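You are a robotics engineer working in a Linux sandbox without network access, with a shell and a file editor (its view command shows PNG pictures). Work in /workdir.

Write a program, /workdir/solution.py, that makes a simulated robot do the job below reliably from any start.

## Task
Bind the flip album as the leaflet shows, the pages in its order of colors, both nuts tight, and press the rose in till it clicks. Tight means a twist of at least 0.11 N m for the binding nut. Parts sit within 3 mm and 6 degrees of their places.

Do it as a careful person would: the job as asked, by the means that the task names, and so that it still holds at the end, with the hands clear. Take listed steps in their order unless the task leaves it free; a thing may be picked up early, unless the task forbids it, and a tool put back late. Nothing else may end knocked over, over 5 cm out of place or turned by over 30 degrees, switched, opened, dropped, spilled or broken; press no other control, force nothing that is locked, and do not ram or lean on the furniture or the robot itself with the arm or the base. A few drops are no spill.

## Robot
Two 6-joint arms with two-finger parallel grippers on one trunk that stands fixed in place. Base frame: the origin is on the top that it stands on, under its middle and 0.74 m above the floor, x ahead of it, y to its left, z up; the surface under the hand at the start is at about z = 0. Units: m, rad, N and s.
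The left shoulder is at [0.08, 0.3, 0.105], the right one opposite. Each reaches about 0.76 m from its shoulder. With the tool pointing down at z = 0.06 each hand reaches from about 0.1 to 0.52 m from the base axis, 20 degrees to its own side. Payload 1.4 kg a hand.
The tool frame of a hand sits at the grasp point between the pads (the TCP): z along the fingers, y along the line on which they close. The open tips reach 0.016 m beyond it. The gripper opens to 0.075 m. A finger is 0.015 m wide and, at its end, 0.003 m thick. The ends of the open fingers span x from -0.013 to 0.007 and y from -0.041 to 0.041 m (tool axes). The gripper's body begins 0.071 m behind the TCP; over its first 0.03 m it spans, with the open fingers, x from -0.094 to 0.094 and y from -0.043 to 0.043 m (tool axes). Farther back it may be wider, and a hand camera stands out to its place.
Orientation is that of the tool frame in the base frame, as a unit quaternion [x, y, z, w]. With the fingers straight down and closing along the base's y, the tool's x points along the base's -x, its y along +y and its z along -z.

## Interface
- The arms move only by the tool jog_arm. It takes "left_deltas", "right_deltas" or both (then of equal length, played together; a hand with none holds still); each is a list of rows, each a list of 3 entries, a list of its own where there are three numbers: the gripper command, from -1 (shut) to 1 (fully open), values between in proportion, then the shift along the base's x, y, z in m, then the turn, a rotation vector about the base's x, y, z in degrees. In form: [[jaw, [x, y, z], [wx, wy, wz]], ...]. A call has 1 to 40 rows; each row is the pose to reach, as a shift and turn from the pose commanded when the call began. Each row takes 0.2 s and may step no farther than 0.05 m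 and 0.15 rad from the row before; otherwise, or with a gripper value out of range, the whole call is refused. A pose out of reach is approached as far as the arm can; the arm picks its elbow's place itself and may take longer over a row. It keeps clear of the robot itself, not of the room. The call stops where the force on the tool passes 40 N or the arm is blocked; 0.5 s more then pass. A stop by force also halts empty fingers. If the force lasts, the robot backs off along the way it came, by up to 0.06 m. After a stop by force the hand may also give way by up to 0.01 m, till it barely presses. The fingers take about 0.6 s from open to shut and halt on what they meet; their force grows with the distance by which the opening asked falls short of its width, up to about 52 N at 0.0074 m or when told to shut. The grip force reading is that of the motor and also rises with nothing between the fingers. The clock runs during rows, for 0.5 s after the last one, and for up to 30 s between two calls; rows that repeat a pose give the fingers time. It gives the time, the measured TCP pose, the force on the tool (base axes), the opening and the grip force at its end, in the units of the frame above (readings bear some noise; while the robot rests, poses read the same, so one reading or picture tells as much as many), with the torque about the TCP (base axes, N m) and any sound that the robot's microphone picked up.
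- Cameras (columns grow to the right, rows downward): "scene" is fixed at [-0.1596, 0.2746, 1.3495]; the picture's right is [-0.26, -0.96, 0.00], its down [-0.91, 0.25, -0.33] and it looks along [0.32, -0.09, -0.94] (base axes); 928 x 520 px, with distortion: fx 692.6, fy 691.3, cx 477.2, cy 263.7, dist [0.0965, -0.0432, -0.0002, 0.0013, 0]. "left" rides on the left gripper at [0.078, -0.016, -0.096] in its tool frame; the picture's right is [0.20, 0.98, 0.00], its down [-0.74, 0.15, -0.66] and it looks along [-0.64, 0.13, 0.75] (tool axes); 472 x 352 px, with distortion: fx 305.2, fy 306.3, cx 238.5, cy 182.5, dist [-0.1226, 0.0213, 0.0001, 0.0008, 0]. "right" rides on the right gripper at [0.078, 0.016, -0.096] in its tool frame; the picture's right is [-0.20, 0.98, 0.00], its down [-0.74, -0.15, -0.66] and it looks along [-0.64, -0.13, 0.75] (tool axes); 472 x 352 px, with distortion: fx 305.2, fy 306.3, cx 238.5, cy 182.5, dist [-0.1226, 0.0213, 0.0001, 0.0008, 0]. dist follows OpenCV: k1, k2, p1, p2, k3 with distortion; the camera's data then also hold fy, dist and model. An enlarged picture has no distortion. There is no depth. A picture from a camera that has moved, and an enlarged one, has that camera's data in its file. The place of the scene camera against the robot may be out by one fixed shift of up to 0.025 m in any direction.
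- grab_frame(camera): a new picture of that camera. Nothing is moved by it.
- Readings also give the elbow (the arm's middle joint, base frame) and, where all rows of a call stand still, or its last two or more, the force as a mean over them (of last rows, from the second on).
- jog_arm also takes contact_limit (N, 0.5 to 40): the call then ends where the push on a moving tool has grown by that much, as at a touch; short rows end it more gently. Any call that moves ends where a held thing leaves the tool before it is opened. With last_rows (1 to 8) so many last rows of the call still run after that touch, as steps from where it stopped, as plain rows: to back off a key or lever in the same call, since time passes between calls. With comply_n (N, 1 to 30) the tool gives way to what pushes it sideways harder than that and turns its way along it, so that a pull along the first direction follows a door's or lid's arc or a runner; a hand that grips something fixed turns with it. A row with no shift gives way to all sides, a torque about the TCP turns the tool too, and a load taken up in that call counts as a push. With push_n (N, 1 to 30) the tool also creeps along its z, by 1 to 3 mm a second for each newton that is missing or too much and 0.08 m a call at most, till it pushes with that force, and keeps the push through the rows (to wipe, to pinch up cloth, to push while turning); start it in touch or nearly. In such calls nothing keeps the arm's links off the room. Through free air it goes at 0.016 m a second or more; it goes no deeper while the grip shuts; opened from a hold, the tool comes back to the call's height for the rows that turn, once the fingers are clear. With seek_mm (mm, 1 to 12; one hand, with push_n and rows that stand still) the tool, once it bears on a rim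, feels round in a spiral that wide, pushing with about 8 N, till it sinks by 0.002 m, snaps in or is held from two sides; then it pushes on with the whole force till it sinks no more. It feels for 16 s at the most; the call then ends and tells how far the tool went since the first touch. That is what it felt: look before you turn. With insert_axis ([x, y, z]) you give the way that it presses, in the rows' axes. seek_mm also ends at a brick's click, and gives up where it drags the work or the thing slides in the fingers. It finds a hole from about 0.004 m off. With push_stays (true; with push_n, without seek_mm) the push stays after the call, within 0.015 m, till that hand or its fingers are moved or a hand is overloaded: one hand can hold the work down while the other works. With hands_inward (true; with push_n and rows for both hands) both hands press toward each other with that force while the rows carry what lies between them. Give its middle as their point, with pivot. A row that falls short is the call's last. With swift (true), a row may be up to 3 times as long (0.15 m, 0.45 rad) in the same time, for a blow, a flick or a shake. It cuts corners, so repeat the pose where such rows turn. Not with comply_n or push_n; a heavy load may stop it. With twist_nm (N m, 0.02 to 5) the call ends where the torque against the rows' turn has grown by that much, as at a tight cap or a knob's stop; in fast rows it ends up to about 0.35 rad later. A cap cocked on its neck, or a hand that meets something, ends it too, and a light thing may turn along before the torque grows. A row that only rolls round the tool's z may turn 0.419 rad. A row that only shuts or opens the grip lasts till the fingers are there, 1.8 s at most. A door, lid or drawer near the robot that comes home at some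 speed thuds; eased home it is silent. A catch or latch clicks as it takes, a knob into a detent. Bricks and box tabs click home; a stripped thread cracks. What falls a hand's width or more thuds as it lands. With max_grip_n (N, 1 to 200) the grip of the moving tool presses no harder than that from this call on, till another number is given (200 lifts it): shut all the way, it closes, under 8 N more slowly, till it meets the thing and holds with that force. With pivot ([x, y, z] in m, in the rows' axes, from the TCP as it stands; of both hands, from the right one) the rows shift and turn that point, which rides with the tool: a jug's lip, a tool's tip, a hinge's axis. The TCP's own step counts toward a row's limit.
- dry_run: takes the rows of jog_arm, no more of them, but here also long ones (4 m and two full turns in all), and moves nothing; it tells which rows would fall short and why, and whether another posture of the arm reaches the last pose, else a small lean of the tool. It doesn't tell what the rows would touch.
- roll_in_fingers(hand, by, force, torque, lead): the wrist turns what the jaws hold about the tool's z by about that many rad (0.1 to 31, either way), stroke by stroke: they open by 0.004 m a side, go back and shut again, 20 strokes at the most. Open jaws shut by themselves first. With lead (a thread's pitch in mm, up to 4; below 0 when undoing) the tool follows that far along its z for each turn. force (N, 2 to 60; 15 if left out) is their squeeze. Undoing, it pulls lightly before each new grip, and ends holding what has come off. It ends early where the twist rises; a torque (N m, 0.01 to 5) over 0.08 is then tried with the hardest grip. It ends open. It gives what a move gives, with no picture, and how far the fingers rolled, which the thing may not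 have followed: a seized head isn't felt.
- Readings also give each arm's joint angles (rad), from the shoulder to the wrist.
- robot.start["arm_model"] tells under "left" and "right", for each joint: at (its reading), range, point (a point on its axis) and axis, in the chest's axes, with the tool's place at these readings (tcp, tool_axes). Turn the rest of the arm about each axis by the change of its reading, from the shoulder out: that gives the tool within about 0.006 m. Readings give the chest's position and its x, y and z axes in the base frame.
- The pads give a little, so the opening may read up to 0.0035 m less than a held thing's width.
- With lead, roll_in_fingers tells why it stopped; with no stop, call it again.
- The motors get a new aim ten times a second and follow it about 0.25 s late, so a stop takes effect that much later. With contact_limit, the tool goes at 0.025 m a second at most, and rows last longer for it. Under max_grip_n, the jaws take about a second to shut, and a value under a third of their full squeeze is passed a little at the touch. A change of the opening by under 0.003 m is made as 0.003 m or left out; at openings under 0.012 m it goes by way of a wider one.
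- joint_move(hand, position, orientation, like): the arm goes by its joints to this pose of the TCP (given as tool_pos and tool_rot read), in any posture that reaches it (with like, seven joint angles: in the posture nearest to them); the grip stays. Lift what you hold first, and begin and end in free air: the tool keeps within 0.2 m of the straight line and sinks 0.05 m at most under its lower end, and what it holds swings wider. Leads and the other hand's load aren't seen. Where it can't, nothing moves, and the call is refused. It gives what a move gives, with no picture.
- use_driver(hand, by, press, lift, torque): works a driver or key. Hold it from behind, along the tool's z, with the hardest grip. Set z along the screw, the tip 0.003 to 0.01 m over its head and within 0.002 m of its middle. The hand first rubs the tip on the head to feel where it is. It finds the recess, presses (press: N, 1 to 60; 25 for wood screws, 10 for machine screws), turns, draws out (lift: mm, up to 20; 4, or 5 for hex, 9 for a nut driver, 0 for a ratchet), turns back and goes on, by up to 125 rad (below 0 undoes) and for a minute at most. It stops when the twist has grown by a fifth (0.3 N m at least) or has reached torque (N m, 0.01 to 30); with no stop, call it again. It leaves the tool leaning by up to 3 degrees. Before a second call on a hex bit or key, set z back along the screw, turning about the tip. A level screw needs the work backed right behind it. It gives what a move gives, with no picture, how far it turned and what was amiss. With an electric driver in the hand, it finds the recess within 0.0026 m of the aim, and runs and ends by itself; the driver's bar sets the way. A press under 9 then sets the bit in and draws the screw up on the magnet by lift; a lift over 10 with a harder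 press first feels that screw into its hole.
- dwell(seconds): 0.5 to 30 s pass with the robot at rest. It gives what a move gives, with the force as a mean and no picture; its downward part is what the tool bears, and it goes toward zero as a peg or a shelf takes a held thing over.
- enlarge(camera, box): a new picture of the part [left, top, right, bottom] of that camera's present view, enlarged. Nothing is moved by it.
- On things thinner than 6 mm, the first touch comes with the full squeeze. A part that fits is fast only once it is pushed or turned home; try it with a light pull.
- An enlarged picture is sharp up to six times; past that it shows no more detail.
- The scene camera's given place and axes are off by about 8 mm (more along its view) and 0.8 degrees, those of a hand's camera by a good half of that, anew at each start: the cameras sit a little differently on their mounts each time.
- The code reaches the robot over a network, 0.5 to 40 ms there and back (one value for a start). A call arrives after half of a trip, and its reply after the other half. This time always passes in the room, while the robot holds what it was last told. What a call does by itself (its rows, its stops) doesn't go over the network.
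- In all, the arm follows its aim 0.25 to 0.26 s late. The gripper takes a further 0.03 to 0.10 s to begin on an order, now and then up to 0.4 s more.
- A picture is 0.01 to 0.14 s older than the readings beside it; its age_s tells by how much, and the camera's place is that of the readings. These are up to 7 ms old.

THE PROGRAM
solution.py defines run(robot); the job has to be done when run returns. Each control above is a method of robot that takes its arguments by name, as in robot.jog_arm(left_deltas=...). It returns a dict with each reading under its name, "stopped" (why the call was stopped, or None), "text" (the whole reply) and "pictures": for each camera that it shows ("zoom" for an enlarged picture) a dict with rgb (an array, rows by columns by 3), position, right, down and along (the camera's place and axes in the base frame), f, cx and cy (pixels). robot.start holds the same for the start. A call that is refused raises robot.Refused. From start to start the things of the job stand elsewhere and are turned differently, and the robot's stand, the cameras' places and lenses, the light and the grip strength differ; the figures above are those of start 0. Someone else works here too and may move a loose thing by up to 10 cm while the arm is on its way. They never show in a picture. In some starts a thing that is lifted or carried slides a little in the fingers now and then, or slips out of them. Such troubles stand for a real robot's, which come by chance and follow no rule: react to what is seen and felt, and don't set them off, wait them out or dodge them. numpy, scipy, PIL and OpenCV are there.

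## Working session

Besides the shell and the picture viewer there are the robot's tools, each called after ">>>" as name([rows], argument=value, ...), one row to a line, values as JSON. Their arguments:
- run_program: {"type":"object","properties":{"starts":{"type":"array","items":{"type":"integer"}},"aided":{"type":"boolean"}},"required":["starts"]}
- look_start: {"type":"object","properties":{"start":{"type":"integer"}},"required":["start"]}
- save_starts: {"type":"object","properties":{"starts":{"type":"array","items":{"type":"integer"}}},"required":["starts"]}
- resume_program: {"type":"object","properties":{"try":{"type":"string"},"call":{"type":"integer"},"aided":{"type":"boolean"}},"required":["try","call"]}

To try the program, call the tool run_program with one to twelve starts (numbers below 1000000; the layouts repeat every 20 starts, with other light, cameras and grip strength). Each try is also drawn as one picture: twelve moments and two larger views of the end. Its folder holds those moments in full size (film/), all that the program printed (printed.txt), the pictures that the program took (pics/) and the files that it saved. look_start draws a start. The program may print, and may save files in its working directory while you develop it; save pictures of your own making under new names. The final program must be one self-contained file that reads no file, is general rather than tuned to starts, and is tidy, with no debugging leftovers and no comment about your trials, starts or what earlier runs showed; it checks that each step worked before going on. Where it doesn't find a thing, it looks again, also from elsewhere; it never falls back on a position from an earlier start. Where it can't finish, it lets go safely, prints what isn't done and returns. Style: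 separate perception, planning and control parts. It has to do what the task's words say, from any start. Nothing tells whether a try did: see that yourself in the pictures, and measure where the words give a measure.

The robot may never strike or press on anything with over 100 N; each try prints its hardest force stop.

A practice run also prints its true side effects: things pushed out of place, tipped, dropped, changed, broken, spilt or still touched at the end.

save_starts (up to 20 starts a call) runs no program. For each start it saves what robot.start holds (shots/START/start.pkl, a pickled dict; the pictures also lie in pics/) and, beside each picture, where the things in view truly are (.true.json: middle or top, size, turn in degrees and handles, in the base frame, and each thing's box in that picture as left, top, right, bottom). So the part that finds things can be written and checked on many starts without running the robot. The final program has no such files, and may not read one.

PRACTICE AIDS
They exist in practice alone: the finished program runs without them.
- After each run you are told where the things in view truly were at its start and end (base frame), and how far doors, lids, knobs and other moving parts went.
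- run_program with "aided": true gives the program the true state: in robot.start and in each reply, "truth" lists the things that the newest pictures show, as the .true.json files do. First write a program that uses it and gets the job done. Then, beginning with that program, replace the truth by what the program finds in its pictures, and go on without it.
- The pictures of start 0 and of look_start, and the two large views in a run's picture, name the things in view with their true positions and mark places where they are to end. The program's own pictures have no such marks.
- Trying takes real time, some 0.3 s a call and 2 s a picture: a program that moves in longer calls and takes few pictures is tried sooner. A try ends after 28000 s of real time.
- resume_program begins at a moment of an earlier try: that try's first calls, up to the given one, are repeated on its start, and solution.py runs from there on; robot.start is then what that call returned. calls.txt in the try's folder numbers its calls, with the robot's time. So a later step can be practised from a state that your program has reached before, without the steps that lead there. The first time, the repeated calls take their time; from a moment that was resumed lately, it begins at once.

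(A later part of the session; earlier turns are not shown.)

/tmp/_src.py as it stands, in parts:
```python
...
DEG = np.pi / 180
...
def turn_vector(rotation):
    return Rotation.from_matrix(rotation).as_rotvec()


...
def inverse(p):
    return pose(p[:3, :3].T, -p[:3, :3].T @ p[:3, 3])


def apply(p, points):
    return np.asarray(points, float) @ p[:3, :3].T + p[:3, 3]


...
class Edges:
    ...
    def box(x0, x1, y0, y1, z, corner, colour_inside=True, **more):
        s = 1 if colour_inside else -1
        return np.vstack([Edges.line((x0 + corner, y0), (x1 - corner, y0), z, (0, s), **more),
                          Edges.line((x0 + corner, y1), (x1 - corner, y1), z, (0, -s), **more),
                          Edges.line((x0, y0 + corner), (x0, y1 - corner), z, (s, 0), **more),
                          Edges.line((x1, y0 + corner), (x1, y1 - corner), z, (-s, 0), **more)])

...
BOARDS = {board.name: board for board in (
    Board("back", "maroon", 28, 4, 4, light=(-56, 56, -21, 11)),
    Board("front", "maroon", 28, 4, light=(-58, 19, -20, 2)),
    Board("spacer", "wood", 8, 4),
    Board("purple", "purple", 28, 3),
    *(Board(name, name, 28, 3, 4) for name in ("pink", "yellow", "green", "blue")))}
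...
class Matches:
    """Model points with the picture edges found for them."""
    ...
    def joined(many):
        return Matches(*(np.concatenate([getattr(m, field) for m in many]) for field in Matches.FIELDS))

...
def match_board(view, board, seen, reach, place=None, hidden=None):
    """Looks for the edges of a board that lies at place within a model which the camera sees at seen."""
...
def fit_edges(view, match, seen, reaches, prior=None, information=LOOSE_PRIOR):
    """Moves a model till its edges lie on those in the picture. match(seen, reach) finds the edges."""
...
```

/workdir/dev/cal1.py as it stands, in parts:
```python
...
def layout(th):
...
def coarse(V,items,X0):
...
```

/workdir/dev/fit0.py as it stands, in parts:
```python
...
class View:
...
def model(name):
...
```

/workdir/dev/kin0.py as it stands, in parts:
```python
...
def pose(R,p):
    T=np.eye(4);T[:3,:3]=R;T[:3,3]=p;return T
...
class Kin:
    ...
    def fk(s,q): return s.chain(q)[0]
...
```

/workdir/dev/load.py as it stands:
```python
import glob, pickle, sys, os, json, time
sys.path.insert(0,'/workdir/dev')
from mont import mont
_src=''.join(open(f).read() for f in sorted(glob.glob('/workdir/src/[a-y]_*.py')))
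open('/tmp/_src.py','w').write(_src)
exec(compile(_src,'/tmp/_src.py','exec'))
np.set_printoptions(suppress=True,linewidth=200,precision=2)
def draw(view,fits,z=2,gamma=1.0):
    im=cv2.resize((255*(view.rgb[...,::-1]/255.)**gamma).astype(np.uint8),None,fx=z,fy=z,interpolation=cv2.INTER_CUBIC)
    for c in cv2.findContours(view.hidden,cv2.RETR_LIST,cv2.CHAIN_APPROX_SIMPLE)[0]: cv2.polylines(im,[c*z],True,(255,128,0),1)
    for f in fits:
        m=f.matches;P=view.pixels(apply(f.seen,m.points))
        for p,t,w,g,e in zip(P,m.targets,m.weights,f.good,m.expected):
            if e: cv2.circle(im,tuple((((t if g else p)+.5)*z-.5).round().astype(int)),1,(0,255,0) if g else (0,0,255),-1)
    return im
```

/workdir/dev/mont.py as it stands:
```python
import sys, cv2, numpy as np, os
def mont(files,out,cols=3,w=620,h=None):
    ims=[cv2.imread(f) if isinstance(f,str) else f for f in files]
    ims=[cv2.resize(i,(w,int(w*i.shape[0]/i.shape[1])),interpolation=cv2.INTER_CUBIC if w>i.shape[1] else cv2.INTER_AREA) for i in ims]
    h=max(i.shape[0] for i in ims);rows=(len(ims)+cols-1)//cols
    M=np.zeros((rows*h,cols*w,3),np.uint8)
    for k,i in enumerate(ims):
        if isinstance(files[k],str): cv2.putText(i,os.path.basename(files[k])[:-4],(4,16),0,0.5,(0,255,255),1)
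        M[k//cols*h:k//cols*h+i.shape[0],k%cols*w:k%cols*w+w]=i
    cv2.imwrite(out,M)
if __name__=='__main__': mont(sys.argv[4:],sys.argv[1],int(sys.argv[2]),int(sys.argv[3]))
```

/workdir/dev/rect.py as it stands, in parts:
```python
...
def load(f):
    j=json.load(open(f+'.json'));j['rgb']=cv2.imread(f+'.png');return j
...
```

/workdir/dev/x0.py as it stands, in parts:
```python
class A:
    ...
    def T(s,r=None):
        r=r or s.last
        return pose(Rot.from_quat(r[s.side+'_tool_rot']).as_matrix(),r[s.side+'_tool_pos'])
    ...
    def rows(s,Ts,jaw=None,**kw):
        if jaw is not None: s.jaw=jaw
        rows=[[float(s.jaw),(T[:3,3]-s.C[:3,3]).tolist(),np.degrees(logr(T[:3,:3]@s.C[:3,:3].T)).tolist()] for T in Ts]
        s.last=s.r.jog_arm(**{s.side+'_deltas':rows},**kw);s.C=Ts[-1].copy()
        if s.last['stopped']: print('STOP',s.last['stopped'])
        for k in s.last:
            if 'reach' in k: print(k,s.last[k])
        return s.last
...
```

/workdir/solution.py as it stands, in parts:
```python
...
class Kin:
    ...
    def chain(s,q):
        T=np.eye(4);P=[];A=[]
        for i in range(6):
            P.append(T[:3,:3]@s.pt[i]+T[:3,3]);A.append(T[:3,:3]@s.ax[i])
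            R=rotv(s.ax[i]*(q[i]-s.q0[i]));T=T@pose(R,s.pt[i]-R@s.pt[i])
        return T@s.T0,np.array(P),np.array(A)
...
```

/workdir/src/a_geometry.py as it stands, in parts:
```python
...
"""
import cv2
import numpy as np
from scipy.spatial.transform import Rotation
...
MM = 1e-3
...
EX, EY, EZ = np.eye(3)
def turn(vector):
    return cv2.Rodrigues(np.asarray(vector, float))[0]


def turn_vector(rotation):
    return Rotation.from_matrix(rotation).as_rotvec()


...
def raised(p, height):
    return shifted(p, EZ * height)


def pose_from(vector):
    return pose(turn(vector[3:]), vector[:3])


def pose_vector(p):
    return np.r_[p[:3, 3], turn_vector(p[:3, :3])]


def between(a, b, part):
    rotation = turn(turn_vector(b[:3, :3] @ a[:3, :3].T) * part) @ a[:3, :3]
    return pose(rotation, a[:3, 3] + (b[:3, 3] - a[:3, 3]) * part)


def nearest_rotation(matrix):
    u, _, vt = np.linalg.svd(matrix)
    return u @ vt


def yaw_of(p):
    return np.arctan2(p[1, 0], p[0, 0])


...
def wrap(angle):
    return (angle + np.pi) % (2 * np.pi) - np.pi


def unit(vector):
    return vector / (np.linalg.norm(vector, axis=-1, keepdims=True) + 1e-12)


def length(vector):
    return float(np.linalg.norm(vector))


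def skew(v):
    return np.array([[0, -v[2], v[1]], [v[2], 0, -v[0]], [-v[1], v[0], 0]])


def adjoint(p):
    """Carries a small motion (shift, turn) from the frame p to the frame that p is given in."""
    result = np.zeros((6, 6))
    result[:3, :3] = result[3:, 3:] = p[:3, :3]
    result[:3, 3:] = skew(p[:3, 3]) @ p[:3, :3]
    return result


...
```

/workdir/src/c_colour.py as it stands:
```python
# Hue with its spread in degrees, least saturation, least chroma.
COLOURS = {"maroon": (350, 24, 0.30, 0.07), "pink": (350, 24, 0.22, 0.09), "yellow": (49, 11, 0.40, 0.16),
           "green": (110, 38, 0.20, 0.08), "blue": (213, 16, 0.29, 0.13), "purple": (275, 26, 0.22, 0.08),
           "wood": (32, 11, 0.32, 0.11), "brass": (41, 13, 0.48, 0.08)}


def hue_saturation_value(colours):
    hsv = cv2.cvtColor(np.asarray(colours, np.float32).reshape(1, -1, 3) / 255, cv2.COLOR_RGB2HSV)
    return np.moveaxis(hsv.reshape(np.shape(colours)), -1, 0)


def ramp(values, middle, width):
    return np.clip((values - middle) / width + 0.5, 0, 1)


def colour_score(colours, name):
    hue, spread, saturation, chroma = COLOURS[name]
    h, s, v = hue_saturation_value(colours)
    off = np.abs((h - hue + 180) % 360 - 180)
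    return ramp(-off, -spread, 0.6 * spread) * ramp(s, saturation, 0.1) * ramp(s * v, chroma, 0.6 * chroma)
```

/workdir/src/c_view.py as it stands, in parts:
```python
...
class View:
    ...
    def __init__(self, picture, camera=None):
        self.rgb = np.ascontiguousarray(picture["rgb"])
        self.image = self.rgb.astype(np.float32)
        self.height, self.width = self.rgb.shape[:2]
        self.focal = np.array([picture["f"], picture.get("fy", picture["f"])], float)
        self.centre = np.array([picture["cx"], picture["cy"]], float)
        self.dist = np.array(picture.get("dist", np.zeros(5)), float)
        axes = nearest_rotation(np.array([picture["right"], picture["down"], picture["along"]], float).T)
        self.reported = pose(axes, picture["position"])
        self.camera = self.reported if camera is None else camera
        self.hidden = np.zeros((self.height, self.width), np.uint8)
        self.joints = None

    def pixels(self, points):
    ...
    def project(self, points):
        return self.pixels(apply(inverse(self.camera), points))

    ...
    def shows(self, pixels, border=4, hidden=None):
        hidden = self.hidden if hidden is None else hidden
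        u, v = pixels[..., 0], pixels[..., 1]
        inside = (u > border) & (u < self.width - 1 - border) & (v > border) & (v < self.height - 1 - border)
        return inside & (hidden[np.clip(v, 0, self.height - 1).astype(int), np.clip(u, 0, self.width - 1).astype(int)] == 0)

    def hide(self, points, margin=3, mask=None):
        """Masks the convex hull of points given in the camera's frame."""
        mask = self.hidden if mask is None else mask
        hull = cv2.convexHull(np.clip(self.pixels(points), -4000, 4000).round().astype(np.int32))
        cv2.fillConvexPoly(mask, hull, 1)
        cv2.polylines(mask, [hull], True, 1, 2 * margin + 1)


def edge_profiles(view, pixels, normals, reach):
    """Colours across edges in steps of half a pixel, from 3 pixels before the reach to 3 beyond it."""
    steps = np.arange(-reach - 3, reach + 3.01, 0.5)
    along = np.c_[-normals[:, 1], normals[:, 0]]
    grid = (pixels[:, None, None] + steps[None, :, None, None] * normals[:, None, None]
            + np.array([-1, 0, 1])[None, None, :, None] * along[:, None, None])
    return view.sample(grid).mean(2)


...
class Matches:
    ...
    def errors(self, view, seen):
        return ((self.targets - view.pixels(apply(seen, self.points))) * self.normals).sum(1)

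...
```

```bash
cd /workdir && cat > dev/an5.py <<'E'
from load import *
import kin0
from cal1 import layout, coarse
import fit0
D=pickle.load(open(sys.argv[1]+'/out.pkl','rb'));K=kin0.Kin(D['start'],'left');lay=layout(D['start']['truth'])
X=None;rows=[]
for o in D['out']:
    if 'pic' not in o: continue
    V=View(o['pic'])
    if X is None: X=coarse(fit0.View(o['pic']),[(fit0.model(n),W) for n,W in lay],inverse(V.reported));corr=inverse(V.reported)@inverse(X)
    f=fit_edges(V,lambda at,reach:Matches.joined([match_board(V,BOARDS[n],at,reach,W) for n,W in lay]),inverse(V.reported@corr),(5,3,2,2),information=np.eye(6))
    l=o['last'];q=np.array(l['left_joint angles'])[K.IDX];T=pose(Rotation.from_quat(l['left_tool_rot']).as_matrix(),l['left_tool_pos'])
    rows.append(dict(tag=o['tag'],qc=o['qc'],q=q,q2=np.array(o['after']['left_joint angles'])[K.IDX],T=T,C=inverse(f.seen),read=V.reported,n=f.count))
tip=np.array([0,-.03,.13])
X0=inverse(rows[0]['T'])@rows[0]['read']
def dev(get,R):
    e=np.array([np.r_[(apply(r['C'],tip)-apply(get(r),tip))*1e3,turn_vector(r['C'][:3,:3]@get(r)[:3,:3].T)/DEG] for r in R]);return e.std(0)
print('vs joints',dev(lambda r:K.fk(r['q'])@X0,rows),'\nvs tool',dev(lambda r:r['T']@X0,rows),'\nvs cam',dev(lambda r:r['read'],rows))
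for tag in('uni1','uni4','uni10','dither','step'):
    R=[r for r in rows if r['tag']==tag];d=np.array([r['qc']-r['q'] for r in R])*1e3
    print(tag,'lag',d.mean(0),'sd',d.std(0),'true vs cmd',dev(lambda r:K.fk(r['qc'])@X0,R),'creep',np.abs([r['q2']-r['q'] for r in R]).max()*1e3)
S=[o for o in D['out'] if o['tag'] in('step','back')]
print((np.array([np.array(o['last']['left_joint angles'])[K.IDX]-np.array(S[0]['last']['left_joint angles'])[K.IDX] for o in S])*1e3).T.round().astype(int))
E
python3 dev/an5.py runs/008_start12
```

```text
Traceback (most recent call last):
  File "/workdir/dev/an5.py", line 13, in <module>
    rows.append(dict(tag=o['tag'],qc=o['qc'],q=q,q2=np.array(o['after']['left_joint angles'])[K.IDX],T=T,C=inverse(f.seen),read=V.reported,n=f.count))
                                                             ~~~~~~~~~~^^^^^^^^^^^^^^^^^^^^^
KeyError: 'left_joint angles'
```

```bash
cd /workdir && python3 -c "
import pickle
D=pickle.load(open('runs/008_start12/out.pkl','rb'));o=D['out'][0];print(o['after']);print({k:v for k,v in o['pic'].items() if k!='rgb'});print(o['last']['text'])"; sed -i "s/np.array(o\['after'\]\['left_joint angles'\])\[K.IDX\]/q/" dev/an5.py; python3 dev/an5.py runs/008_start12
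```

```text
{'stopped': None, 'text': 'taken', 'taken': '', 'truth': [{'name': 'back cover', 'centre': [0.278, 0.164, 0.033], 'size': [0.13, 0.056, 0.053], 'yaw': -72.0, 'tilt': 0, 'foot_top_z': [0.006, 0.059]}, {'name': 'spacer strip', 'centre': [0.443, 0.248, 0.017], 'size': [0.13, 0.016, 0.004], 'yaw': -1.0, 'tilt': 0, 'foot_top_z': [0.015, 0.019]}, {'name': 'album page', 'centre': [0.342, -0.025, 0.019], 'size': [0.138, 0.056, 0.007], 'yaw': -91.0, 'tilt': 0, 'foot_top_z': [0.015, 0.022]}, {'name': 'spacer strip', 'centre': [0.442, 0.205, 0.017], 'size': [0.13, 0.016, 0.004], 'yaw': -1.0, 'tilt': 0, 'foot_top_z': [0.015, 0.019]}, {'name': 'album page', 'centre': [0.264, 0.347, 0.019], 'size': [0.138, 0.056, 0.007], 'yaw': -91.0, 'tilt': 0, 'foot_top_z': [0.015, 0.022]}, {'name': 'spacer strip', 'centre': [0.441, 0.162, 0.017], 'size': [0.13, 0.016, 0.004], 'yaw': -1.0, 'tilt': 0, 'foot_top_z': [0.015, 0.019]}, {'name': 'album page', 'centre': [0.428, -0.027, 0.019], 'size': [0.138, 0.056, 0.007], 'yaw': -91.0, 'tilt': 0, 'foot_top_z': [0.015, 0.022]}, {'name': 'spacer strip', 'centre': [0.44, 0.119, 0.017], 'size': [0.13, 0.016, 0.004], 'yaw': -1.0, 'tilt': 0, 'foot_top_z': [0.015, 0.019]}, {'name': 'album page', 'centre': [0.436, 0.343, 0.019], 'size': [0.138, 0.056, 0.007], 'yaw': -91.0, 'tilt': 0, 'foot_top_z': [0.015, 0.022]}, {'name': 'spacer strip', 'centre': [0.439, 0.076, 0.017], 'size': [0.13, 0.016, 0.004], 'yaw': -1.0, 'tilt': 0, 'foot_top_z': [0.015, 0.019]}, {'name': 'album page', 'centre': [0.256, -0.023, 0.017], 'size': [0.138, 0.056, 0.003], 'yaw': -91.0, 'tilt': 0, 'foot_top_z': [0.015, 0.018]}, {'name': 'front cover', 'centre': [0.35, 0.349, 0.017], 'size': [0.13, 0.056, 0.004], 'yaw': -91.0, 'tilt': 0, 'foot_top_z': [0.015, 0.019]}, {'name': 'binding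 nut', 'centre': [0.313, -0.169, 0.015], 'size': [0.022, 0.022, 0.018], 'yaw': -33.0, 'tilt': 0, 'foot_top_z': [0.006, 0.024]}, {'name': 'binding nut', 'centre': [0.207, -0.183, 0.015], 'size': [0.022, 0.022, 0.018], 'yaw': -75.0, 'tilt': 0, 'foot_top_z': [0.006, 0.024]}, {'name': 'paper rose', 'centre': [0.336, 0.432, 0.016], 'size': [0.022, 0.022, 0.019], 'yaw': -133.0, 'tilt': 0, 'foot_top_z': [0.006, 0.025]}, {'name': 'page rest', 'centre': [0.35, 0.349, 0.011], 'size': [0.07, 0.25, 0.009], 'yaw': -91.0, 'tilt': 0, 'foot_top_z': [0.006, 0.015]}]}
{'position': array([0.2736, 0.4079, 0.1708]), 'right': array([0.9789, 0.2038, 0.0119]), 'down': array([ 0.1452, -0.7362,  0.6609]), 'along': array([ 0.1435, -0.6453, -0.7503]), 'f': 305.2, 'cx': 238.5, 'cy': 182.5, 'fy': 306.3, 'dist': array([-1.226e-01,  2.130e-02,  1.000e-04,  8.000e-04,  0.000e+00]), 'model': 'radial', 'age_s': 0.033}
time: 7.1
left_tool_pos: [0.2906, 0.329, 0.0759]
left_tool_rot: [0.707, 0.707, 0.004, 0.006]
left_wrist_force: [-2.1, 1.8, -1.6]
left_wrist_torque: [-0.09, -0.03, -0.04]
left_opening: 0.0749
left_grip_force: 0.1
left_joint angles: [0.063, -0.15, 0.0, 2.161, 1.119, 1.569, -1.506]
left_elbow: [0.0402, 0.3009, 0.3659]
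right_tool_pos: [0.3982, -0.2953, 0.1263]
right_tool_rot: [0.001, 1.0, 0.004, -0.002]
right_wrist_force: [0.0, -0.2, -0.3]
right_wrist_torque: [0.0, -0.01, -0.01]
right_opening: 0.0749
right_grip_force: 0.2
right_joint angles: [0.009, 0.436, 0.0, 1.286, 1.422, 1.564, 0.01]
right_elbow: [0.192, -0.299, 0.344]
left joints allow a turn about the tool's z of: [0.524, -3.84]
chest position: [-0.0001, -0.0, 0.1048]
chest axes: [[1.0, 0.0, 0.0], [0.0, 1.0, 0.0], [0.0, 0.0, 1.0]]
vs joints [0.342 0.371 0.204 0.085 0.088 0.109] 
vs tool [0.26  0.372 0.152 0.059 0.065 0.108] 
vs cam [0.276 0.376 0.13  0.067 0.056 0.104]
uni1 lag [  3.677   7.895 -12.34    5.038   5.745   5.914] sd [2.161 1.47  3.415 2.361 1.288 2.435] true vs cmd [0.504 0.462 0.623 0.056 0.071 0.077] creep 0.0
uni4 lag [  4.532   7.947 -11.919   6.785   8.598   8.644] sd [1.834 3.968 4.063 2.856 2.034 3.539] true vs cmd [0.793 0.374 0.645 0.104 0.099 0.131] creep 0.0
uni10 lag [  4.065   9.014 -13.339   8.638   8.721   7.559] sd [2.505 2.366 3.421 3.387 1.451 3.774] true vs cmd [0.47  0.387 0.441 0.102 0.151 0.156] creep 0.0
dither lag [-1.697  0.288 -2.523  1.222 -0.09   0.613] sd [1.93  0.688 1.942 1.861 0.812 2.217] true vs cmd [0.535 0.365 0.35  0.053 0.09  0.087] creep 0.0
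step lag [  4.598  11.869 -15.053   8.42    7.677   6.77 ] sd [2.963 2.338 2.029 2.276 1.707 3.303] true vs cmd [0.245 0.408 0.26  0.111 0.106 0.111] creep 0.0
[[  0   0   7   9   9  10  10  12  12  17  17  17  24  24  35  30  28  28  30  24  24  19  19  14   5   5  -4  -4  -5  -5]
 [  0   0   4   6   6   7   9  11  11  21  21  21  23  23  32  32  30  30  30  25  25  16  16  16  14  13   9   9   0   0]
 [  0  -2  -5  -5  -5  -9  -9 -10 -10 -19 -19 -21 -21 -21 -26 -28 -28 -28 -28 -24 -24 -17 -17 -17 -14 -14  -9  -9  -5  -5]
 [  0   0   5   5   7  11  11  14  12  19  19  19  19  19  28  30  26  28  26  21  21  18  18  14  11  11   7   7   2   2]
 [  0   0   3   7   7  10  10  14  14  21  19  19  22  22  29  27  27  27  27  26  26  19  19  19  10  10   1   3   1   1]
 [  0   0  12  12  12  12  12  14  12  24  24  24  28  28  35  33  33  33  35  29  29  26  26  22  17  17   3   3   3   3]]
```

```bash
cd /workdir && cat > src/b_robot.py <<'E'
# ------------------------------------------------------------------------------------------- robot model

FULL_OPENING = 75 * MM
TIP = 16 * MM
TIP_HALF_WIDTH = 6.5 * MM
POINTING_DOWN = np.diag([-1.0, 1, -1])
# The outline of the finger on the +y side in the tool's frame, with y counted from its pad.
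FINGER_OUTLINE = np.array([(8, 22.1, -50), (7.6, 6.8, -12.1), (6.7, 2.5, 16), (6.7, 0, 16), (-6.4, -0.3, 16),
                           (-53.9, 2.2, -38)]) * MM
# Cross sections of a finger: z, x from, x to, y from, y to.
FINGER_SECTIONS = np.array([(16, -6.5, 6.7, 0, 2.6), (-12, -31, 7.6, 0, 7), (-53, -60, 8, 2, 25),
                            (-72, -60, 8, 2, 25)]) * MM
PALM = np.array([(x, y, z) for x in (-60, 8) for y in (-75, 75) for z in (-80, -67)]) * MM


def on_finger(points, side, opening):
    return (points + EY * opening / 2) * (1, side, 1)


def section_corners(sections):
    return np.array([(x, y, z) for z, x0, x1, y0, y1 in sections for x in (x0, x1) for y in (y0, y1)])


def hand_points(opening):
    """Points on the fingers, the gripper's body and the camera, in the tool's frame."""
    heights = np.array([16, 12, 7, 0, -8, -18, -30, -42, -56]) * MM
    sections = np.stack([np.interp(-heights, -FINGER_SECTIONS[:, 0], column) for column in FINGER_SECTIONS.T], 1)
    finger = np.array([(x, y, z) for z, x0, x1, y0, y1 in sections
                       for x in np.linspace(x0, x1, 2 + int((x1 - x0) / 0.012)) for y in (y0, y1)])
    body = np.array([(x, y, z) for x in (-85, -55, -25, 10) for y in (-50, 0, 50) for z in (-71, -130)]) * MM
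    camera = np.array([(x, y, z) for x in (55, 100) for y in (-38, 0, 38) for z in (-80, -125)]) * MM
    return np.vstack([on_finger(finger, -1, opening), on_finger(finger, 1, opening), body, camera])


def hand_rotation(heading, tilt=0.0):
    """Fingers down, camera looking toward the heading; with a tilt the fingers point that way, too."""
    return turn(EZ * heading) @ turn(-EY * tilt) @ POINTING_DOWN


class Chain:
    """An arm's kinematics as its readings have it."""

    USED = [0, 1, 3, 4, 5, 6]
    LINK_MASSES = np.array([1.4, 1.0, 0.4, 0.4, 0.7])

    def __init__(self, start, side):
        model, chest = start["arm_model"][side], np.array(start["chest position"])
        self.rest = np.array(model["at"])[self.USED]
        self.low, self.high = np.array(model["range"])[self.USED].T
        self.points = np.array(model["point"])[self.USED] + chest
        self.axes = unit(np.array(model["axis"])[self.USED])
        self.tool = pose(nearest_rotation(np.array(model["tool_axes"]).T), np.array(model["tcp"]) + chest)
        self.screws = np.zeros((6, 4, 4))
        for screw, axis, point in zip(self.screws, self.axes, self.points):
            screw[:3, :3], screw[:3, 3] = skew(axis), np.cross(point, axis)

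    def frames(self, joints):
        """The tool's pose, and a point on each joint's axis with its direction."""
        angles = (joints - self.rest)[:, None, None]
        links = np.eye(4) + np.sin(angles) * self.screws + (1 - np.cos(angles)) * (self.screws @ self.screws)
        for index in range(1, 6):
            links[index] = links[index - 1] @ links[index]
        points = np.einsum("jab,jb->ja", links[:, :3, :3], self.points) + links[:, :3, 3]
        return links[5] @ self.tool, points, np.einsum("jab,jb->ja", links[:, :3, :3], self.axes)

    def hand(self, joints):
        return self.frames(joints)[0]

    def weight_torques(self, joints):
        tool, p, axes = self.frames(joints)
        centres = np.array([(p[1] + p[2]) / 2, (p[2] + p[3]) / 2, p[3], p[4], (p[5] + tool[:3, 3]) / 2])
        carried = (np.arange(5) >= np.arange(6)[:, None] - 1) * self.LINK_MASSES
        levers = carried @ centres - carried.sum(1)[:, None] * p
        return 9.8 * (levers[:, 0] * axes[:, 1] - levers[:, 1] * axes[:, 0])

    def margin(self, joints):
        return float(np.minimum(joints - self.low, self.high - joints).min())

    def nearest(self, goal, joints, lever=0.1, spare=0.03):
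        """The joint angles that bring the hand nearest to a goal, and by how much it misses.

        The lever turns errors of rotation into lengths; a short one lets the hand lean to get there.
        """
        weights, low, high = np.repeat([1.0, lever], 3), self.low + spare, self.high - spare
        joints = np.clip(joints, low, high)
        for _ in range(40):
            hand, points, axes = self.frames(joints)
            error = weights * np.r_[goal[:3, 3] - hand[:3, 3], turn_vector(goal[:3, :3] @ hand[:3, :3].T)]
            slopes = np.c_[np.cross(axes, hand[:3, 3] - points), axes].T * weights[:, None]
            damping = np.eye(6) * (1e-9 + 0.002 * length(error) * lever)
            step = np.linalg.solve(slopes.T @ slopes + damping, slopes.T @ error)
            slopes[:, ((joints <= low) & (step < 0)) | ((joints >= high) & (step > 0))] = 0
            step = np.linalg.solve(slopes.T @ slopes + damping, slopes.T @ error)
            if np.abs(step).max() < 2e-5:
                break
            joints = np.clip(joints + step * min(1.0, 0.4 / np.abs(step).max()), low, high)
        return joints, length(error)

    def solve(self, goal, spare=0.03):
        """The joint angles for a pose of the hand, or None."""
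        seed = np.array([-self.bearing(goal[:3, 3]), 0.2, 1.8, 1.0, np.pi / 2, 0.0])
        seed[5] = wrap(yaw_of(goal) - yaw_of(self.hand(seed)))
        joints, miss = self.nearest(goal, seed, spare=spare)
        return joints if miss < 0.3 * MM else None

    def bearing(self, point):
        return np.arctan2(point[1] - self.points[0, 1], point[0] - self.points[0, 0])

    def radius(self, point):
        return length(point[:2] - self.points[0, :2])

    def around(self, radius, bearing, z=0.0):
        return np.array([*(self.points[0, :2] + radius * np.array([np.cos(bearing), np.sin(bearing)])), z])


class CalibratedChain(Chain):
    """The arm as it truly stands: base, joint zeros, sag under its own weight and hand are all a little off."""

    USUAL = np.r_[np.zeros(12), np.repeat([0.04, 1.15], 3) * DEG, 0, 0, 1.5 * MM, np.zeros(3)]
    SPREAD = np.r_[np.repeat([5 * MM, 0.7 * DEG], 3), np.repeat([1.2, 2.5], 3) * DEG,
                   np.repeat([0.03, 0.3], 3) * DEG, np.repeat([1.2 * MM, 0.4 * DEG], 3)]

    def __init__(self, start, side):
        super().__init__(start, side)
        self.plain = Chain(start, side)
        self.adopt(self.USUAL)

    def adopt(self, errors):
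        self.errors = errors
        self.base, self.flange = pose_from(errors[:6]), pose_from(errors[18:])

    def frames(self, joints):
        sag = self.errors[12:18] * self.plain.weight_torques(joints)
        tool, points, axes = self.plain.frames(joints + self.errors[6:12] + sag)
        return self.base @ tool @ self.flange, apply(self.base, points), axes @ self.base[:3, :3].T

    def sensitivity(self, joints):
        """The hand's pose, and its small motion in the world for a change of each of the errors."""
        hand, points, axes = self.frames(joints)
        screws = np.c_[np.cross(points, axes), axes].T
        return hand, np.hstack([np.eye(6), screws, screws * self.plain.weight_torques(joints), adjoint(hand)])


E
python3 - <<'E'
s=open('/workdir/src/a_geometry.py').read()
s=s.replace('''    return Rotation.from_matrix(rotation).as_rotvec()''','''    axis = np.array([rotation[2, 1] - rotation[1, 2], rotation[0, 2] - rotation[2, 0], rotation[1, 0] - rotation[0, 1]])
    cosine, sine = (np.trace(rotation) - 1) / 2, np.sqrt(axis @ axis) / 2
    if cosine < -0.99:
        return Rotation.from_matrix(rotation).as_rotvec()
    return axis / 2 * (np.arctan2(sine, cosine) / sine if sine > 1e-9 else 1.0)''')
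open('/workdir/src/a_geometry.py','w').write(s)
E
mv src/c_colour.py /tmp/c_colour.py
python3 - <<'E'
c=open('/tmp/c_colour.py').read();v=open('/workdir/src/c_view.py').read()
b,rest=v.split('\n',2)[0],v.split('\n',2)[2]
open('/workdir/src/c_view.py','w').write(b+'\n\n'+c+rest)
E
cat > dev/t1.py <<'E'
from load import *
s=pickle.load(open('shots/0/start.pkl','rb'));K=CalibratedChain(s,'left');rng=np.random.default_rng(0);t=time.time();n=0;bad=0
for i in range(300):
    q=np.array([rng.uniform(-1.3,1.3),rng.uniform(-.5,1.2),rng.uniform(.6,2.6),rng.uniform(.3,1.5),rng.uniform(1.1,2.0),rng.uniform(-2,2)]);T=K.hand(q)
    if T[2,2]>-.7 or T[2,3]<0 or K.radius(T[:3,3])<.1: continue
    n+=1;r=K.solve(T)
    if r is None or np.abs(r-q).max()>.01: bad+=1;print(q,r)
print(n,bad,(time.time()-t)/n)
E
python3 dev/t1.py
```

```text
98 0 0.000971514351513921
```

```bash
cd /workdir && cat > src/f_plan.py <<'E'
# ---------------------------------------------------------------------------------------------- planning

SAFE_HEIGHT = 75 * MM
CLEAR_SIGHT = unit(np.array([0.0, -0.2, 1.0]))


class Obstacles:
    """Boxes that the hand keeps clear of, each given by a pose and its two far corners in that frame."""

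    def __init__(self, boxes):
        self.frames = np.array([inverse(place) for place, _, _ in boxes])
        low, high = (np.array([box[index] for box in boxes], float) for index in (1, 2))
        self.middles, self.halves = (low + high) / 2, (high - low) / 2

    def clearance(self, points):
        local = np.einsum("bij,nj->bni", self.frames[:, :3, :3], points) + self.frames[:, None, :3, 3]
        outside = np.abs(local - self.middles[:, None]) - self.halves[:, None]
        return float((np.linalg.norm(np.maximum(outside, 0), axis=2) + np.minimum(outside.max(2), 0)).min())


def lowest(hand, points):
    return float(apply(hand, points)[:, 2].min())


def joint_line(chain, start, goal, step=0.1):
    count = int(max(np.abs(goal - start).max() / step, length(chain.hand(goal)[:3, 3] - chain.hand(start)[:3, 3]) / 0.03))
    return list(np.linspace(start, goal, count + 2)[1:])


def straight_line(chain, start, goal, step, lever=0.1):
    """Joint angles along a straight line from the joint angles start to the pose goal."""
    first = chain.hand(start)
    count = int(max(length(goal[:3, 3] - first[:3, 3]) / step, length(turn_vector(goal[:3, :3] @ first[:3, :3].T)) / 0.08)) + 1
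    path = [start]
    for index in range(1, count + 1):
        path.append(chain.nearest(between(first, goal, index / count), path[-1], lever, spare=0.015)[0])
    return path[1:]


def climb(chain, joints, points, height):
    """The way straight up till all points are above a height. Where the arm ends, the hand leans."""
    path = []
    for _ in range(3):
        hand = chain.hand(joints)
        missing = height - lowest(hand, points)
        if missing < 3 * MM:
            break
        path += straight_line(chain, joints, raised(hand, missing), 15 * MM, lever=0.02)
        joints = path[-1]
    return path


def route(chain, start, goal, points, obstacles, height=SAFE_HEIGHT):
    """Up, across and down. points are those of the hand and its load in the tool's frame."""
    def room(path):
        hands = [chain.hand(joints) for joints in path]
        return min(min(lowest(hand, points) - height + 20 * MM, obstacles.clearance(apply(hand, points))) for hand in hands)

    routes = []
    for extra in (0, 20 * MM, 45 * MM):
        up, down = [start] + climb(chain, start, points, height + extra), [goal] + climb(chain, goal, points, height + extra)
        middle = (up[-1] + down[-1]) / 2
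        over = chain.nearest(pose(chain.hand(middle)[:3, :3], chain.around(0.27, -middle[0], 0.13)), middle, 0.02)[0]
        for across in (joint_line(chain, up[-1], down[-1]),
                       joint_line(chain, up[-1], over) + joint_line(chain, over, down[-1])):
            routes.append((room(across), up[1:] + across + down[-2::-1]))
            if routes[-1][0] > 10 * MM:
                return routes[-1][1]
    return max(routes, key=lambda entry: entry[0])[1]


def viewpoint(chain, mount, target, distance, roll, points, obstacles, height=SAFE_HEIGHT):
    """Joint angles at which the camera sees a target clear of the fingers, or None."""
    bearing = chain.bearing(target)
    sight = apply(mount, CLEAR_SIGHT * distance)
    options = [(tilt + abs(swing) / 2, tilt, swing) for tilt in range(0, 50, 8) for swing in (0, -25, 25, -50, 50)]
    for _, tilt, swing in sorted(options):
        rotation = hand_rotation(bearing, tilt * DEG) @ turn(-EZ * (roll + swing * DEG))
        hand = pose(rotation, target - rotation @ sight)
        if lowest(hand, points) > height and obstacles.clearance(apply(hand, points)) > 15 * MM:
            joints = chain.solve(hand, spare=0.06)
            if joints is not None:
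                return joints
    return None


E
cat > src/g_control.py <<'E'
# ----------------------------------------------------------------------------------------------- control

class Arm:
    """Moves one arm by its calibrated model, makes up for the friction of its joints and takes its pictures."""

    LAG = np.array([5, 9, 12, 7, 8, 7]) * 1e-3

    def __init__(self, robot, side):
        self.robot, self.side = robot, side
        self.chain = CalibratedChain(robot.start, side)
        self.joints = self.chain.rest
        self.note(robot.start)
        self.given_mount = inverse(self.reading) @ View(robot.start["pictures"][side]).reported
        self.mount = self.given_mount
        self.aim, self.goal, self.sense, self.doubt = self.reading, self.joints, np.zeros(6), 0.9
        self.jaw = FULL_OPENING
        self.views = weakref.WeakSet()

    def note(self, reply):
        self.reply = reply
        self.reading = pose(Rotation.from_quat(reply[self.side + "_tool_rot"]).as_matrix(), reply[self.side + "_tool_pos"])
        self.joints = np.array(reply[self.side + "_joint angles"])[Chain.USED]
        self.refine_joints()
        self.opening = reply[self.side + "_opening"]
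        self.force = np.array(reply[self.side + "_wrist_force"])

    def refine_joints(self):
        self.joints = self.chain.plain.nearest(self.reading, self.joints, spare=-0.1)[0]

    @property
    def hand(self):
        return self.chain.hand(self.joints)

    def look(self):
        view = View(self.robot.grab_frame(camera=self.side)["pictures"][self.side])
        self.reading = view.reported @ inverse(self.given_mount)
        self.refine_joints()
        view.joints, view.opening = self.joints, self.opening
        self.views.add(view)
        self.update(view)
        return view

    def update(self, view):
        view.camera = self.chain.hand(view.joints) @ self.mount
        view.hide_fingers(self.mount)

    def commands(self, path):
        """Poses that lead each joint by its lag, close enough together to be rows."""
        poses = [self.aim]
        for joints in path:
            step = joints - self.goal
            self.sense = np.where(np.abs(step) > 0.0012, np.sign(step), self.sense)
            self.goal = joints
            last, target = poses[-1], self.chain.plain.hand(joints + self.LAG * self.sense)
            gap = pose_vector(inverse(last) @ target)
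            count = int(max(length(gap[:3]) / 0.048, length(gap[3:]) / 0.145)) + 1
            poses += [between(last, target, (index + 1) / count) for index in range(count)]
        return poses[1:]

    def follow(self, path, free=True, **options):
        """Runs through joint angles; tells whether it got to the end without a stop."""
        poses = self.commands(path)
        for first in range(0, len(poses), 40):
            part = poses[first:first + 40]
            rows = [[2 * self.jaw / FULL_OPENING - 1, (p[:3, 3] - self.aim[:3, 3]).tolist(),
                     (turn_vector(p[:3, :3] @ self.aim[:3, :3].T) / DEG).tolist()] for p in part]
            self.note(self.robot.jog_arm(**{self.side + "_deltas": rows}, **options))
            self.aim = part[-1]
            if self.reply["stopped"]:
                self.lose_aim()
                return False
        if free:
            self.aim = between(self.aim, self.chain.plain.hand(self.joints + self.LAG * self.sense), self.doubt)
            self.doubt = max(0.3, 0.6 * self.doubt)
        return True

    def lose_aim(self):
        """The robot has set a new aim by itself; the next free moves will show where."""
        self.aim, self.goal, self.sense, self.doubt = self.reading, self.joints, np.zeros(6), 0.9

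    def travel(self, joints, points, obstacles, height=SAFE_HEIGHT):
        return self.follow(route(self.chain, self.goal, joints, points, obstacles, height) + [joints])

    def slide(self, hand, step=10 * MM, lever=0.1, **options):
        return self.follow(straight_line(self.chain, self.goal, hand, step, lever), **options)

    def ease_to(self, hand, run_up=6 * MM):
        """Comes to a pose from above, with every joint already moving the way that it goes on downward."""
        joints = self.chain.nearest(hand, self.goal, spare=0.015)[0]
        above = self.chain.nearest(raised(hand, run_up), joints, spare=0.015)[0]
        sense = np.where(np.abs(joints - above) > 0.002, np.sign(joints - above), 1)
        start = joints - sense * np.maximum(np.abs(joints - above), 0.007)
        lead_in = straight_line(self.chain, self.goal, self.chain.hand(start), 15 * MM)
        return self.follow(lead_in + list(np.linspace(start, joints, 4)) + [joints])

    def settle(self, hand, tolerance=1.0 * MM, run_up=6 * MM):
        for _ in range(4):
            if not self.ease_to(hand, run_up):
                return False
            if gap_between(self.hand, hand) < tolerance:
                return True
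            self.doubt = max(self.doubt, 0.6)
        return gap_between(self.hand, hand) < 3 * tolerance

    def set_jaw(self, opening, force=None):
        self.jaw = float(np.clip(opening, 0, FULL_OPENING))
        row = [2 * self.jaw / FULL_OPENING - 1, [0, 0, 0], [0, 0, 0]]
        options = {} if force is None else {"max_grip_n": force}
        self.note(self.robot.jog_arm(**{self.side + "_deltas": [row] * 3}, **options))


E
python3 - <<'E'
p='/workdir/src/a_geometry.py';s=open(p).read()
s=s.replace("import cv2\n","import weakref\n\nimport cv2\n",1)
s=s.replace("def nearest_rotation",'''def gap_between(a, b, lever=0.04):
    gap = pose_vector(inverse(a) @ b)
    return length(np.r_[gap[:3], gap[3:] * lever])


def nearest_rotation''')
open(p,'w').write(s)
p='/workdir/src/c_view.py';s=open(p).read()
s=s.replace("        self.joints = None\n","        self.joints, self.opening = None, FULL_OPENING\n")
s=s.replace('''def edge_profiles''','''    def hide_fingers(self, mount):
        self.hidden[:] = 0
        pieces = [on_finger(section_corners(FINGER_SECTIONS[index:index + 2]), side, self.opening)
                  for index in range(len(FINGER_SECTIONS) - 1) for side in (-1, 1)]
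        for piece in pieces + [PALM]:
            self.hide(apply(inverse(mount), piece))


def edge_profiles''').replace("2 * margin + 1)\n\n\n    def hide_f","2 * margin + 1)\n\n    def hide_f")
open(p,'w').write(s)
E
cat > dev/build.sh <<'E'
#!/bin/bash
cd /workdir; cat src/[a-y]_*.py ${1:-src/z_main.py} > solution.py; python3 -m py_compile solution.py && wc -l solution.py
E
chmod +x dev/build.sh
cat > dev/t2.py <<'E'
from load import *
s=pickle.load(open('shots/0/start.pkl','rb'))
class Rb: start=s
SURVEY = {"left": [(0.40, -58, 0), (0.50, -42, 0), (0.24, -60, -60), (0.22, -25, 0), (0.40, -15, 0), (0.30, 5, 70), (0.40, 25, 0), (0.22, 40, 0), (0.38, 55, 0)],
          "right": [(0.45, 42, 0), (0.36, 58, 50), (0.36, 48, -60), (0.24, 45, 0), (0.20, 100, 0), (0.42, 15, 0), (0.22, -5, 0), (0.42, -10, 0)]}
ob=Obstacles([(np.eye(4),(-.05,-.05,0),(.05,.05,.6))]+[(np.eye(4),(0.01,y-.05,0),(.11,y+.05,.14)) for y in(-.3,.3)]+[(np.eye(4),(-1,-1,0),(1,-.42,1))])
im=np.zeros((620,1240,3),np.uint8)
for side in SURVEY:
    a=Arm(Rb,side);cov=np.zeros((310,620))
    X,Y=np.meshgrid(.6-np.arange(310)*.002,.78-np.arange(620)*.002,indexing='ij');G=np.stack([X,Y,0*X+.01],-1)
    for r,b,roll in SURVEY[side]:
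        q=viewpoint(a.chain,a.mount,a.chain.around(r,b*DEG,.01),.27,roll*DEG,hand_points(.075),ob)
        if q is None: print(side,r,b,None);continue
        T=a.chain.hand(q);print(side,r,b,roll,q,T[:3,3],'tilt %.0f'%(np.arccos(-T[2,2])/DEG))
        V=View(s['pictures'][side]);V.joints=q;a.update(V)
        cov+=V.shows(V.project(G))&(np.linalg.norm(G-V.camera[:3,3],axis=2)<.42)&(apply(inverse(V.camera),G)[...,2]>.05)
    im[...,0 if side=='left' else 2]=cv2.resize(np.clip(cov*50+40*(cov>0),0,255),None,fx=2,fy=2)
for k in range(20):
    for t in json.load(open('shots/%d/pics/000_scene.true.json'%k)) if os.path.exists('shots/%d/pics/000_scene.true.json'%k) else json.load(open(glob.glob('shots/%d/pics/*scene.true.json'%k)[0])):
        cv2.circle(im,(int((.78-t['centre'][1])*1000),int((.6-t['centre'][0])*1000)),3,{'binding nut':(0,255,255),'paper rose':(255,255,255),'back cover':(0,255,0)}.get(t['name'],(0,0,0)),-1)
cv2.imwrite('v/a.png',cv2.resize(im,None,fx=.7,fy=.7,interpolation=cv2.INTER_AREA))
E
python3 dev/t2.py
```

```text
left 0.4 -58 0 [1.04 0.25 1.45 1.29 1.57 0.03] [0.22 0.02 0.14] tilt 8
left 0.5 -42 0 [0.76 0.45 1.23 1.17 1.58 0.02] [0.36 0.02 0.13] tilt 16
left 0.24 -60 -60 [ 1.03 -0.17  1.88  1.43  1.57 -1.06] [0.2  0.14 0.15] tilt 0
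left 0.22 -25 0 [ 0.49 -0.23  1.92  1.44  1.57  0.05] [0.21 0.22 0.15] tilt 0
left 0.4 -15 0 [0.29 0.25 1.45 1.29 1.57 0.03] [0.37 0.2  0.14] tilt 8
left 0.3 5 70 [-0.05  0.13  1.58  1.42  1.57  1.26] [0.36 0.27 0.15] tilt 0
left 0.4 25 0 [-0.41  0.25  1.45  1.29  1.57  0.03] [0.36 0.43 0.14] tilt 8
left 0.22 40 0 [-0.65 -0.23  1.92  1.44  1.57  0.05] [0.19 0.4  0.15] tilt 0
left 0.38 55 0 [-0.93  0.17  1.55  1.27  1.58  0.03] [0.25 0.55 0.14] tilt 8
right 0.45 42 0 [0.76 0.47 1.16 1.37 1.57 0.03] [ 0.33 -0.04  0.14] tilt 8
right 0.36 58 50 [ 1.    0.29  1.39  1.46  1.57 -1.33] [ 0.28 -0.04  0.15] tilt 0
right 0.36 48 -60 [0.88 0.15 1.56 1.27 1.57 1.09] [ 0.24 -0.02  0.14] tilt 8
right 0.24 45 0 [ 0.85 -0.13  1.84  1.42  1.57  0.5 ] [ 0.18 -0.14  0.15] tilt 0
right 0.2 100 0 [ 1.81 -0.3   1.98  1.46  1.57  0.06] [ 0.02 -0.16  0.15] tilt 0
right 0.42 15 0 [0.29 0.33 1.34 1.31 1.58 0.03] [ 0.39 -0.2   0.14] tilt 8
right 0.22 -5 0 [-0.03 -0.23  1.92  1.44  1.57  0.06] [ 0.23 -0.3   0.15] tilt 0
right 0.42 -10 0 [-0.12 -0.21  2.14  0.63  1.6   0.49] [ 0.37 -0.32  0.1 ] tilt 32Traceback (most recent call last):
  File "/workdir/dev/t2.py", line 20, in <module>
    cv2.circle(im,(int((.78-t['centre'][1])*1000),int((.6-t['centre'][0])*1000)),3,{'binding nut':(0,255,255),'paper rose':(255,255,255),'back cover':(0,255,0)}.get(t['name'],(0,0,0)),-1)
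                            ~^^^^^^^^^^
TypeError: string indices must be integers, not 'str'
```

View /workdir/v/a.png

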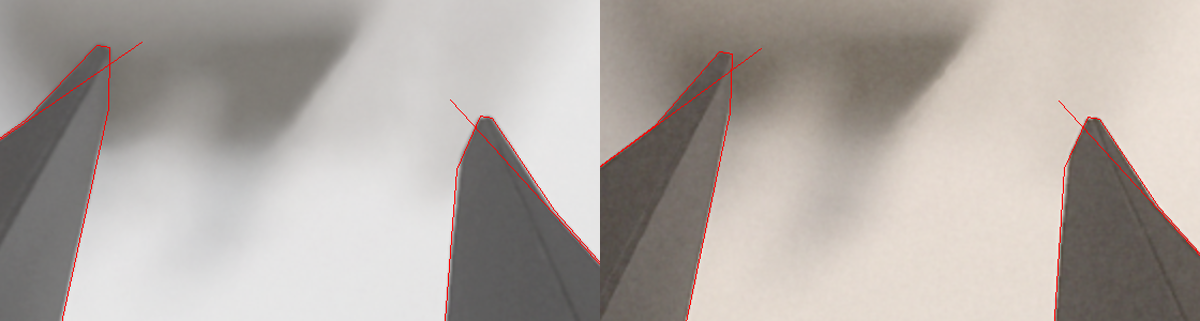

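```bash
cd /workdir && cat >> dev/load.py <<'E'
def truth_of(k):
    out=[]
    for f in sorted(glob.glob('/workdir/shots/%d/pics/*.true.json'%(k%20))):
        d=json.load(open(f));d=d if isinstance(d,list) else d['things']
        for t in d:
            if not any(t['name']==u['name'] and t['centre']==u['centre'] for u in out): out.append(t)
    return out
E
sed -i "s/^    for t in json.load.*/    for t in truth_of(k):/; s/(0.42, 15, 0), (0.22, -5, 0), (0.42, -10, 0)/(0.42, 18, 0), (0.22, 5, 0), (0.44, -2, 0)/" dev/t2.py && python3 dev/t2.py | tail -3
```

```text
right 0.42 18 0 [0.35 0.33 1.34 1.31 1.58 0.03] [ 0.39 -0.18  0.14] tilt 8
right 0.22 5 0 [ 0.14 -0.23  1.92  1.44  1.57  0.06] [ 0.23 -0.27  0.15] tilt 0
right 0.44 -2 0 [-0.    0.42  1.22  1.34  1.57  0.03] [ 0.43 -0.3   0.14] tilt 8
```

View /workdir/v/a.png

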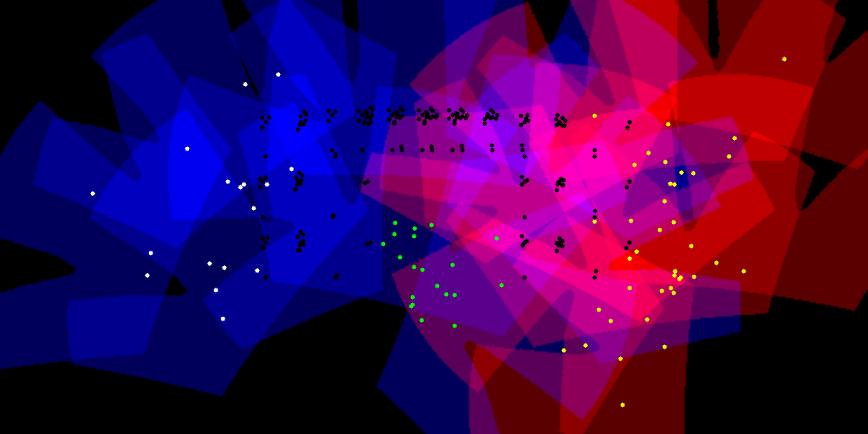

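```bash
cd /workdir && cat > dev/e6.py <<'E'
import pickle
SURVEY = {"left": [(0.40, -15, 0), (0.50, -42, 0), (0.40, -58, 0), (0.24, -60, -60), (0.17, -45, 0), (0.25, -15, 0), (0.30, 5, 70), (0.40, 25, 0), (0.18, 50, 0), (0.38, 55, 0)],
          "right": [(0.44, -2, 0),(0.42, 18, 0),(0.45, 42, 0), (0.36, 58, 50), (0.36, 48, -60), (0.24, 45, 0), (0.20, 100, 0), (0.22, 5, 0)]}
def run(robot):
    ob=Obstacles([(np.eye(4),(-.05,-.05,0),(.05,.05,.6))]+[(np.eye(4),(0.02,y-.04,0),(.10,y+.04,.14)) for y in(-.3,.3)]+[(np.eye(4),(-1,-1,0),(1,-.42,1))])
    out=[];truth=list(robot.start['truth']);P=hand_points(.075);arms={}
    def look(a,tag):
        r=robot.grab_frame(camera=a.side);pic=r['pictures'][a.side]
        out.append(dict(tag=tag,side=a.side,pic=pic,last={k:v for k,v in a.reply.items() if k not in('pictures','truth')}))
        for t in r['truth']:
            if not any(t['name']==u['name'] and length(np.subtract(t['centre'],u['centre']))<.005 for u in truth): truth.append(t)
    for side in SURVEY:
        a=arms[side]=Arm(robot,side)
        for r,b,roll in SURVEY[side]:
            q=viewpoint(a.chain,a.mount,a.chain.around(r,b*DEG,.01),.27,roll*DEG,P,ob)
            if q is None: print(side,r,b,None);continue
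            if not a.travel(q,P,ob): print('STOP',a.reply['stopped'])
            for k in a.reply:
                if 'reach' in k: print(side,r,b,k,a.reply[k])
            look(a,'survey')
        for t in list(truth):
            if t['name']==('paper rose' if side=='left' else 'binding nut'):
                for roll in (0,60):
                    q=viewpoint(a.chain,a.mount,np.array(t['centre']),.175,roll*DEG,P,ob,.05)
                    if q is None: print('no view',t['name']);continue
                    if not a.travel(q,P,ob): print('STOP',a.reply['stopped'])
                    look(a,'close')
        a.travel(viewpoint(a.chain,a.mount,a.chain.around(.35,.5 if side=='left' else 0,.01),.27,0,P,ob),P,ob)
    pickle.dump(dict(out=out,truth=truth,start=dict(robot.start)),open('out.pkl','wb'))
E
dev/build.sh dev/e6.py
```

```text
789 solution.py
```

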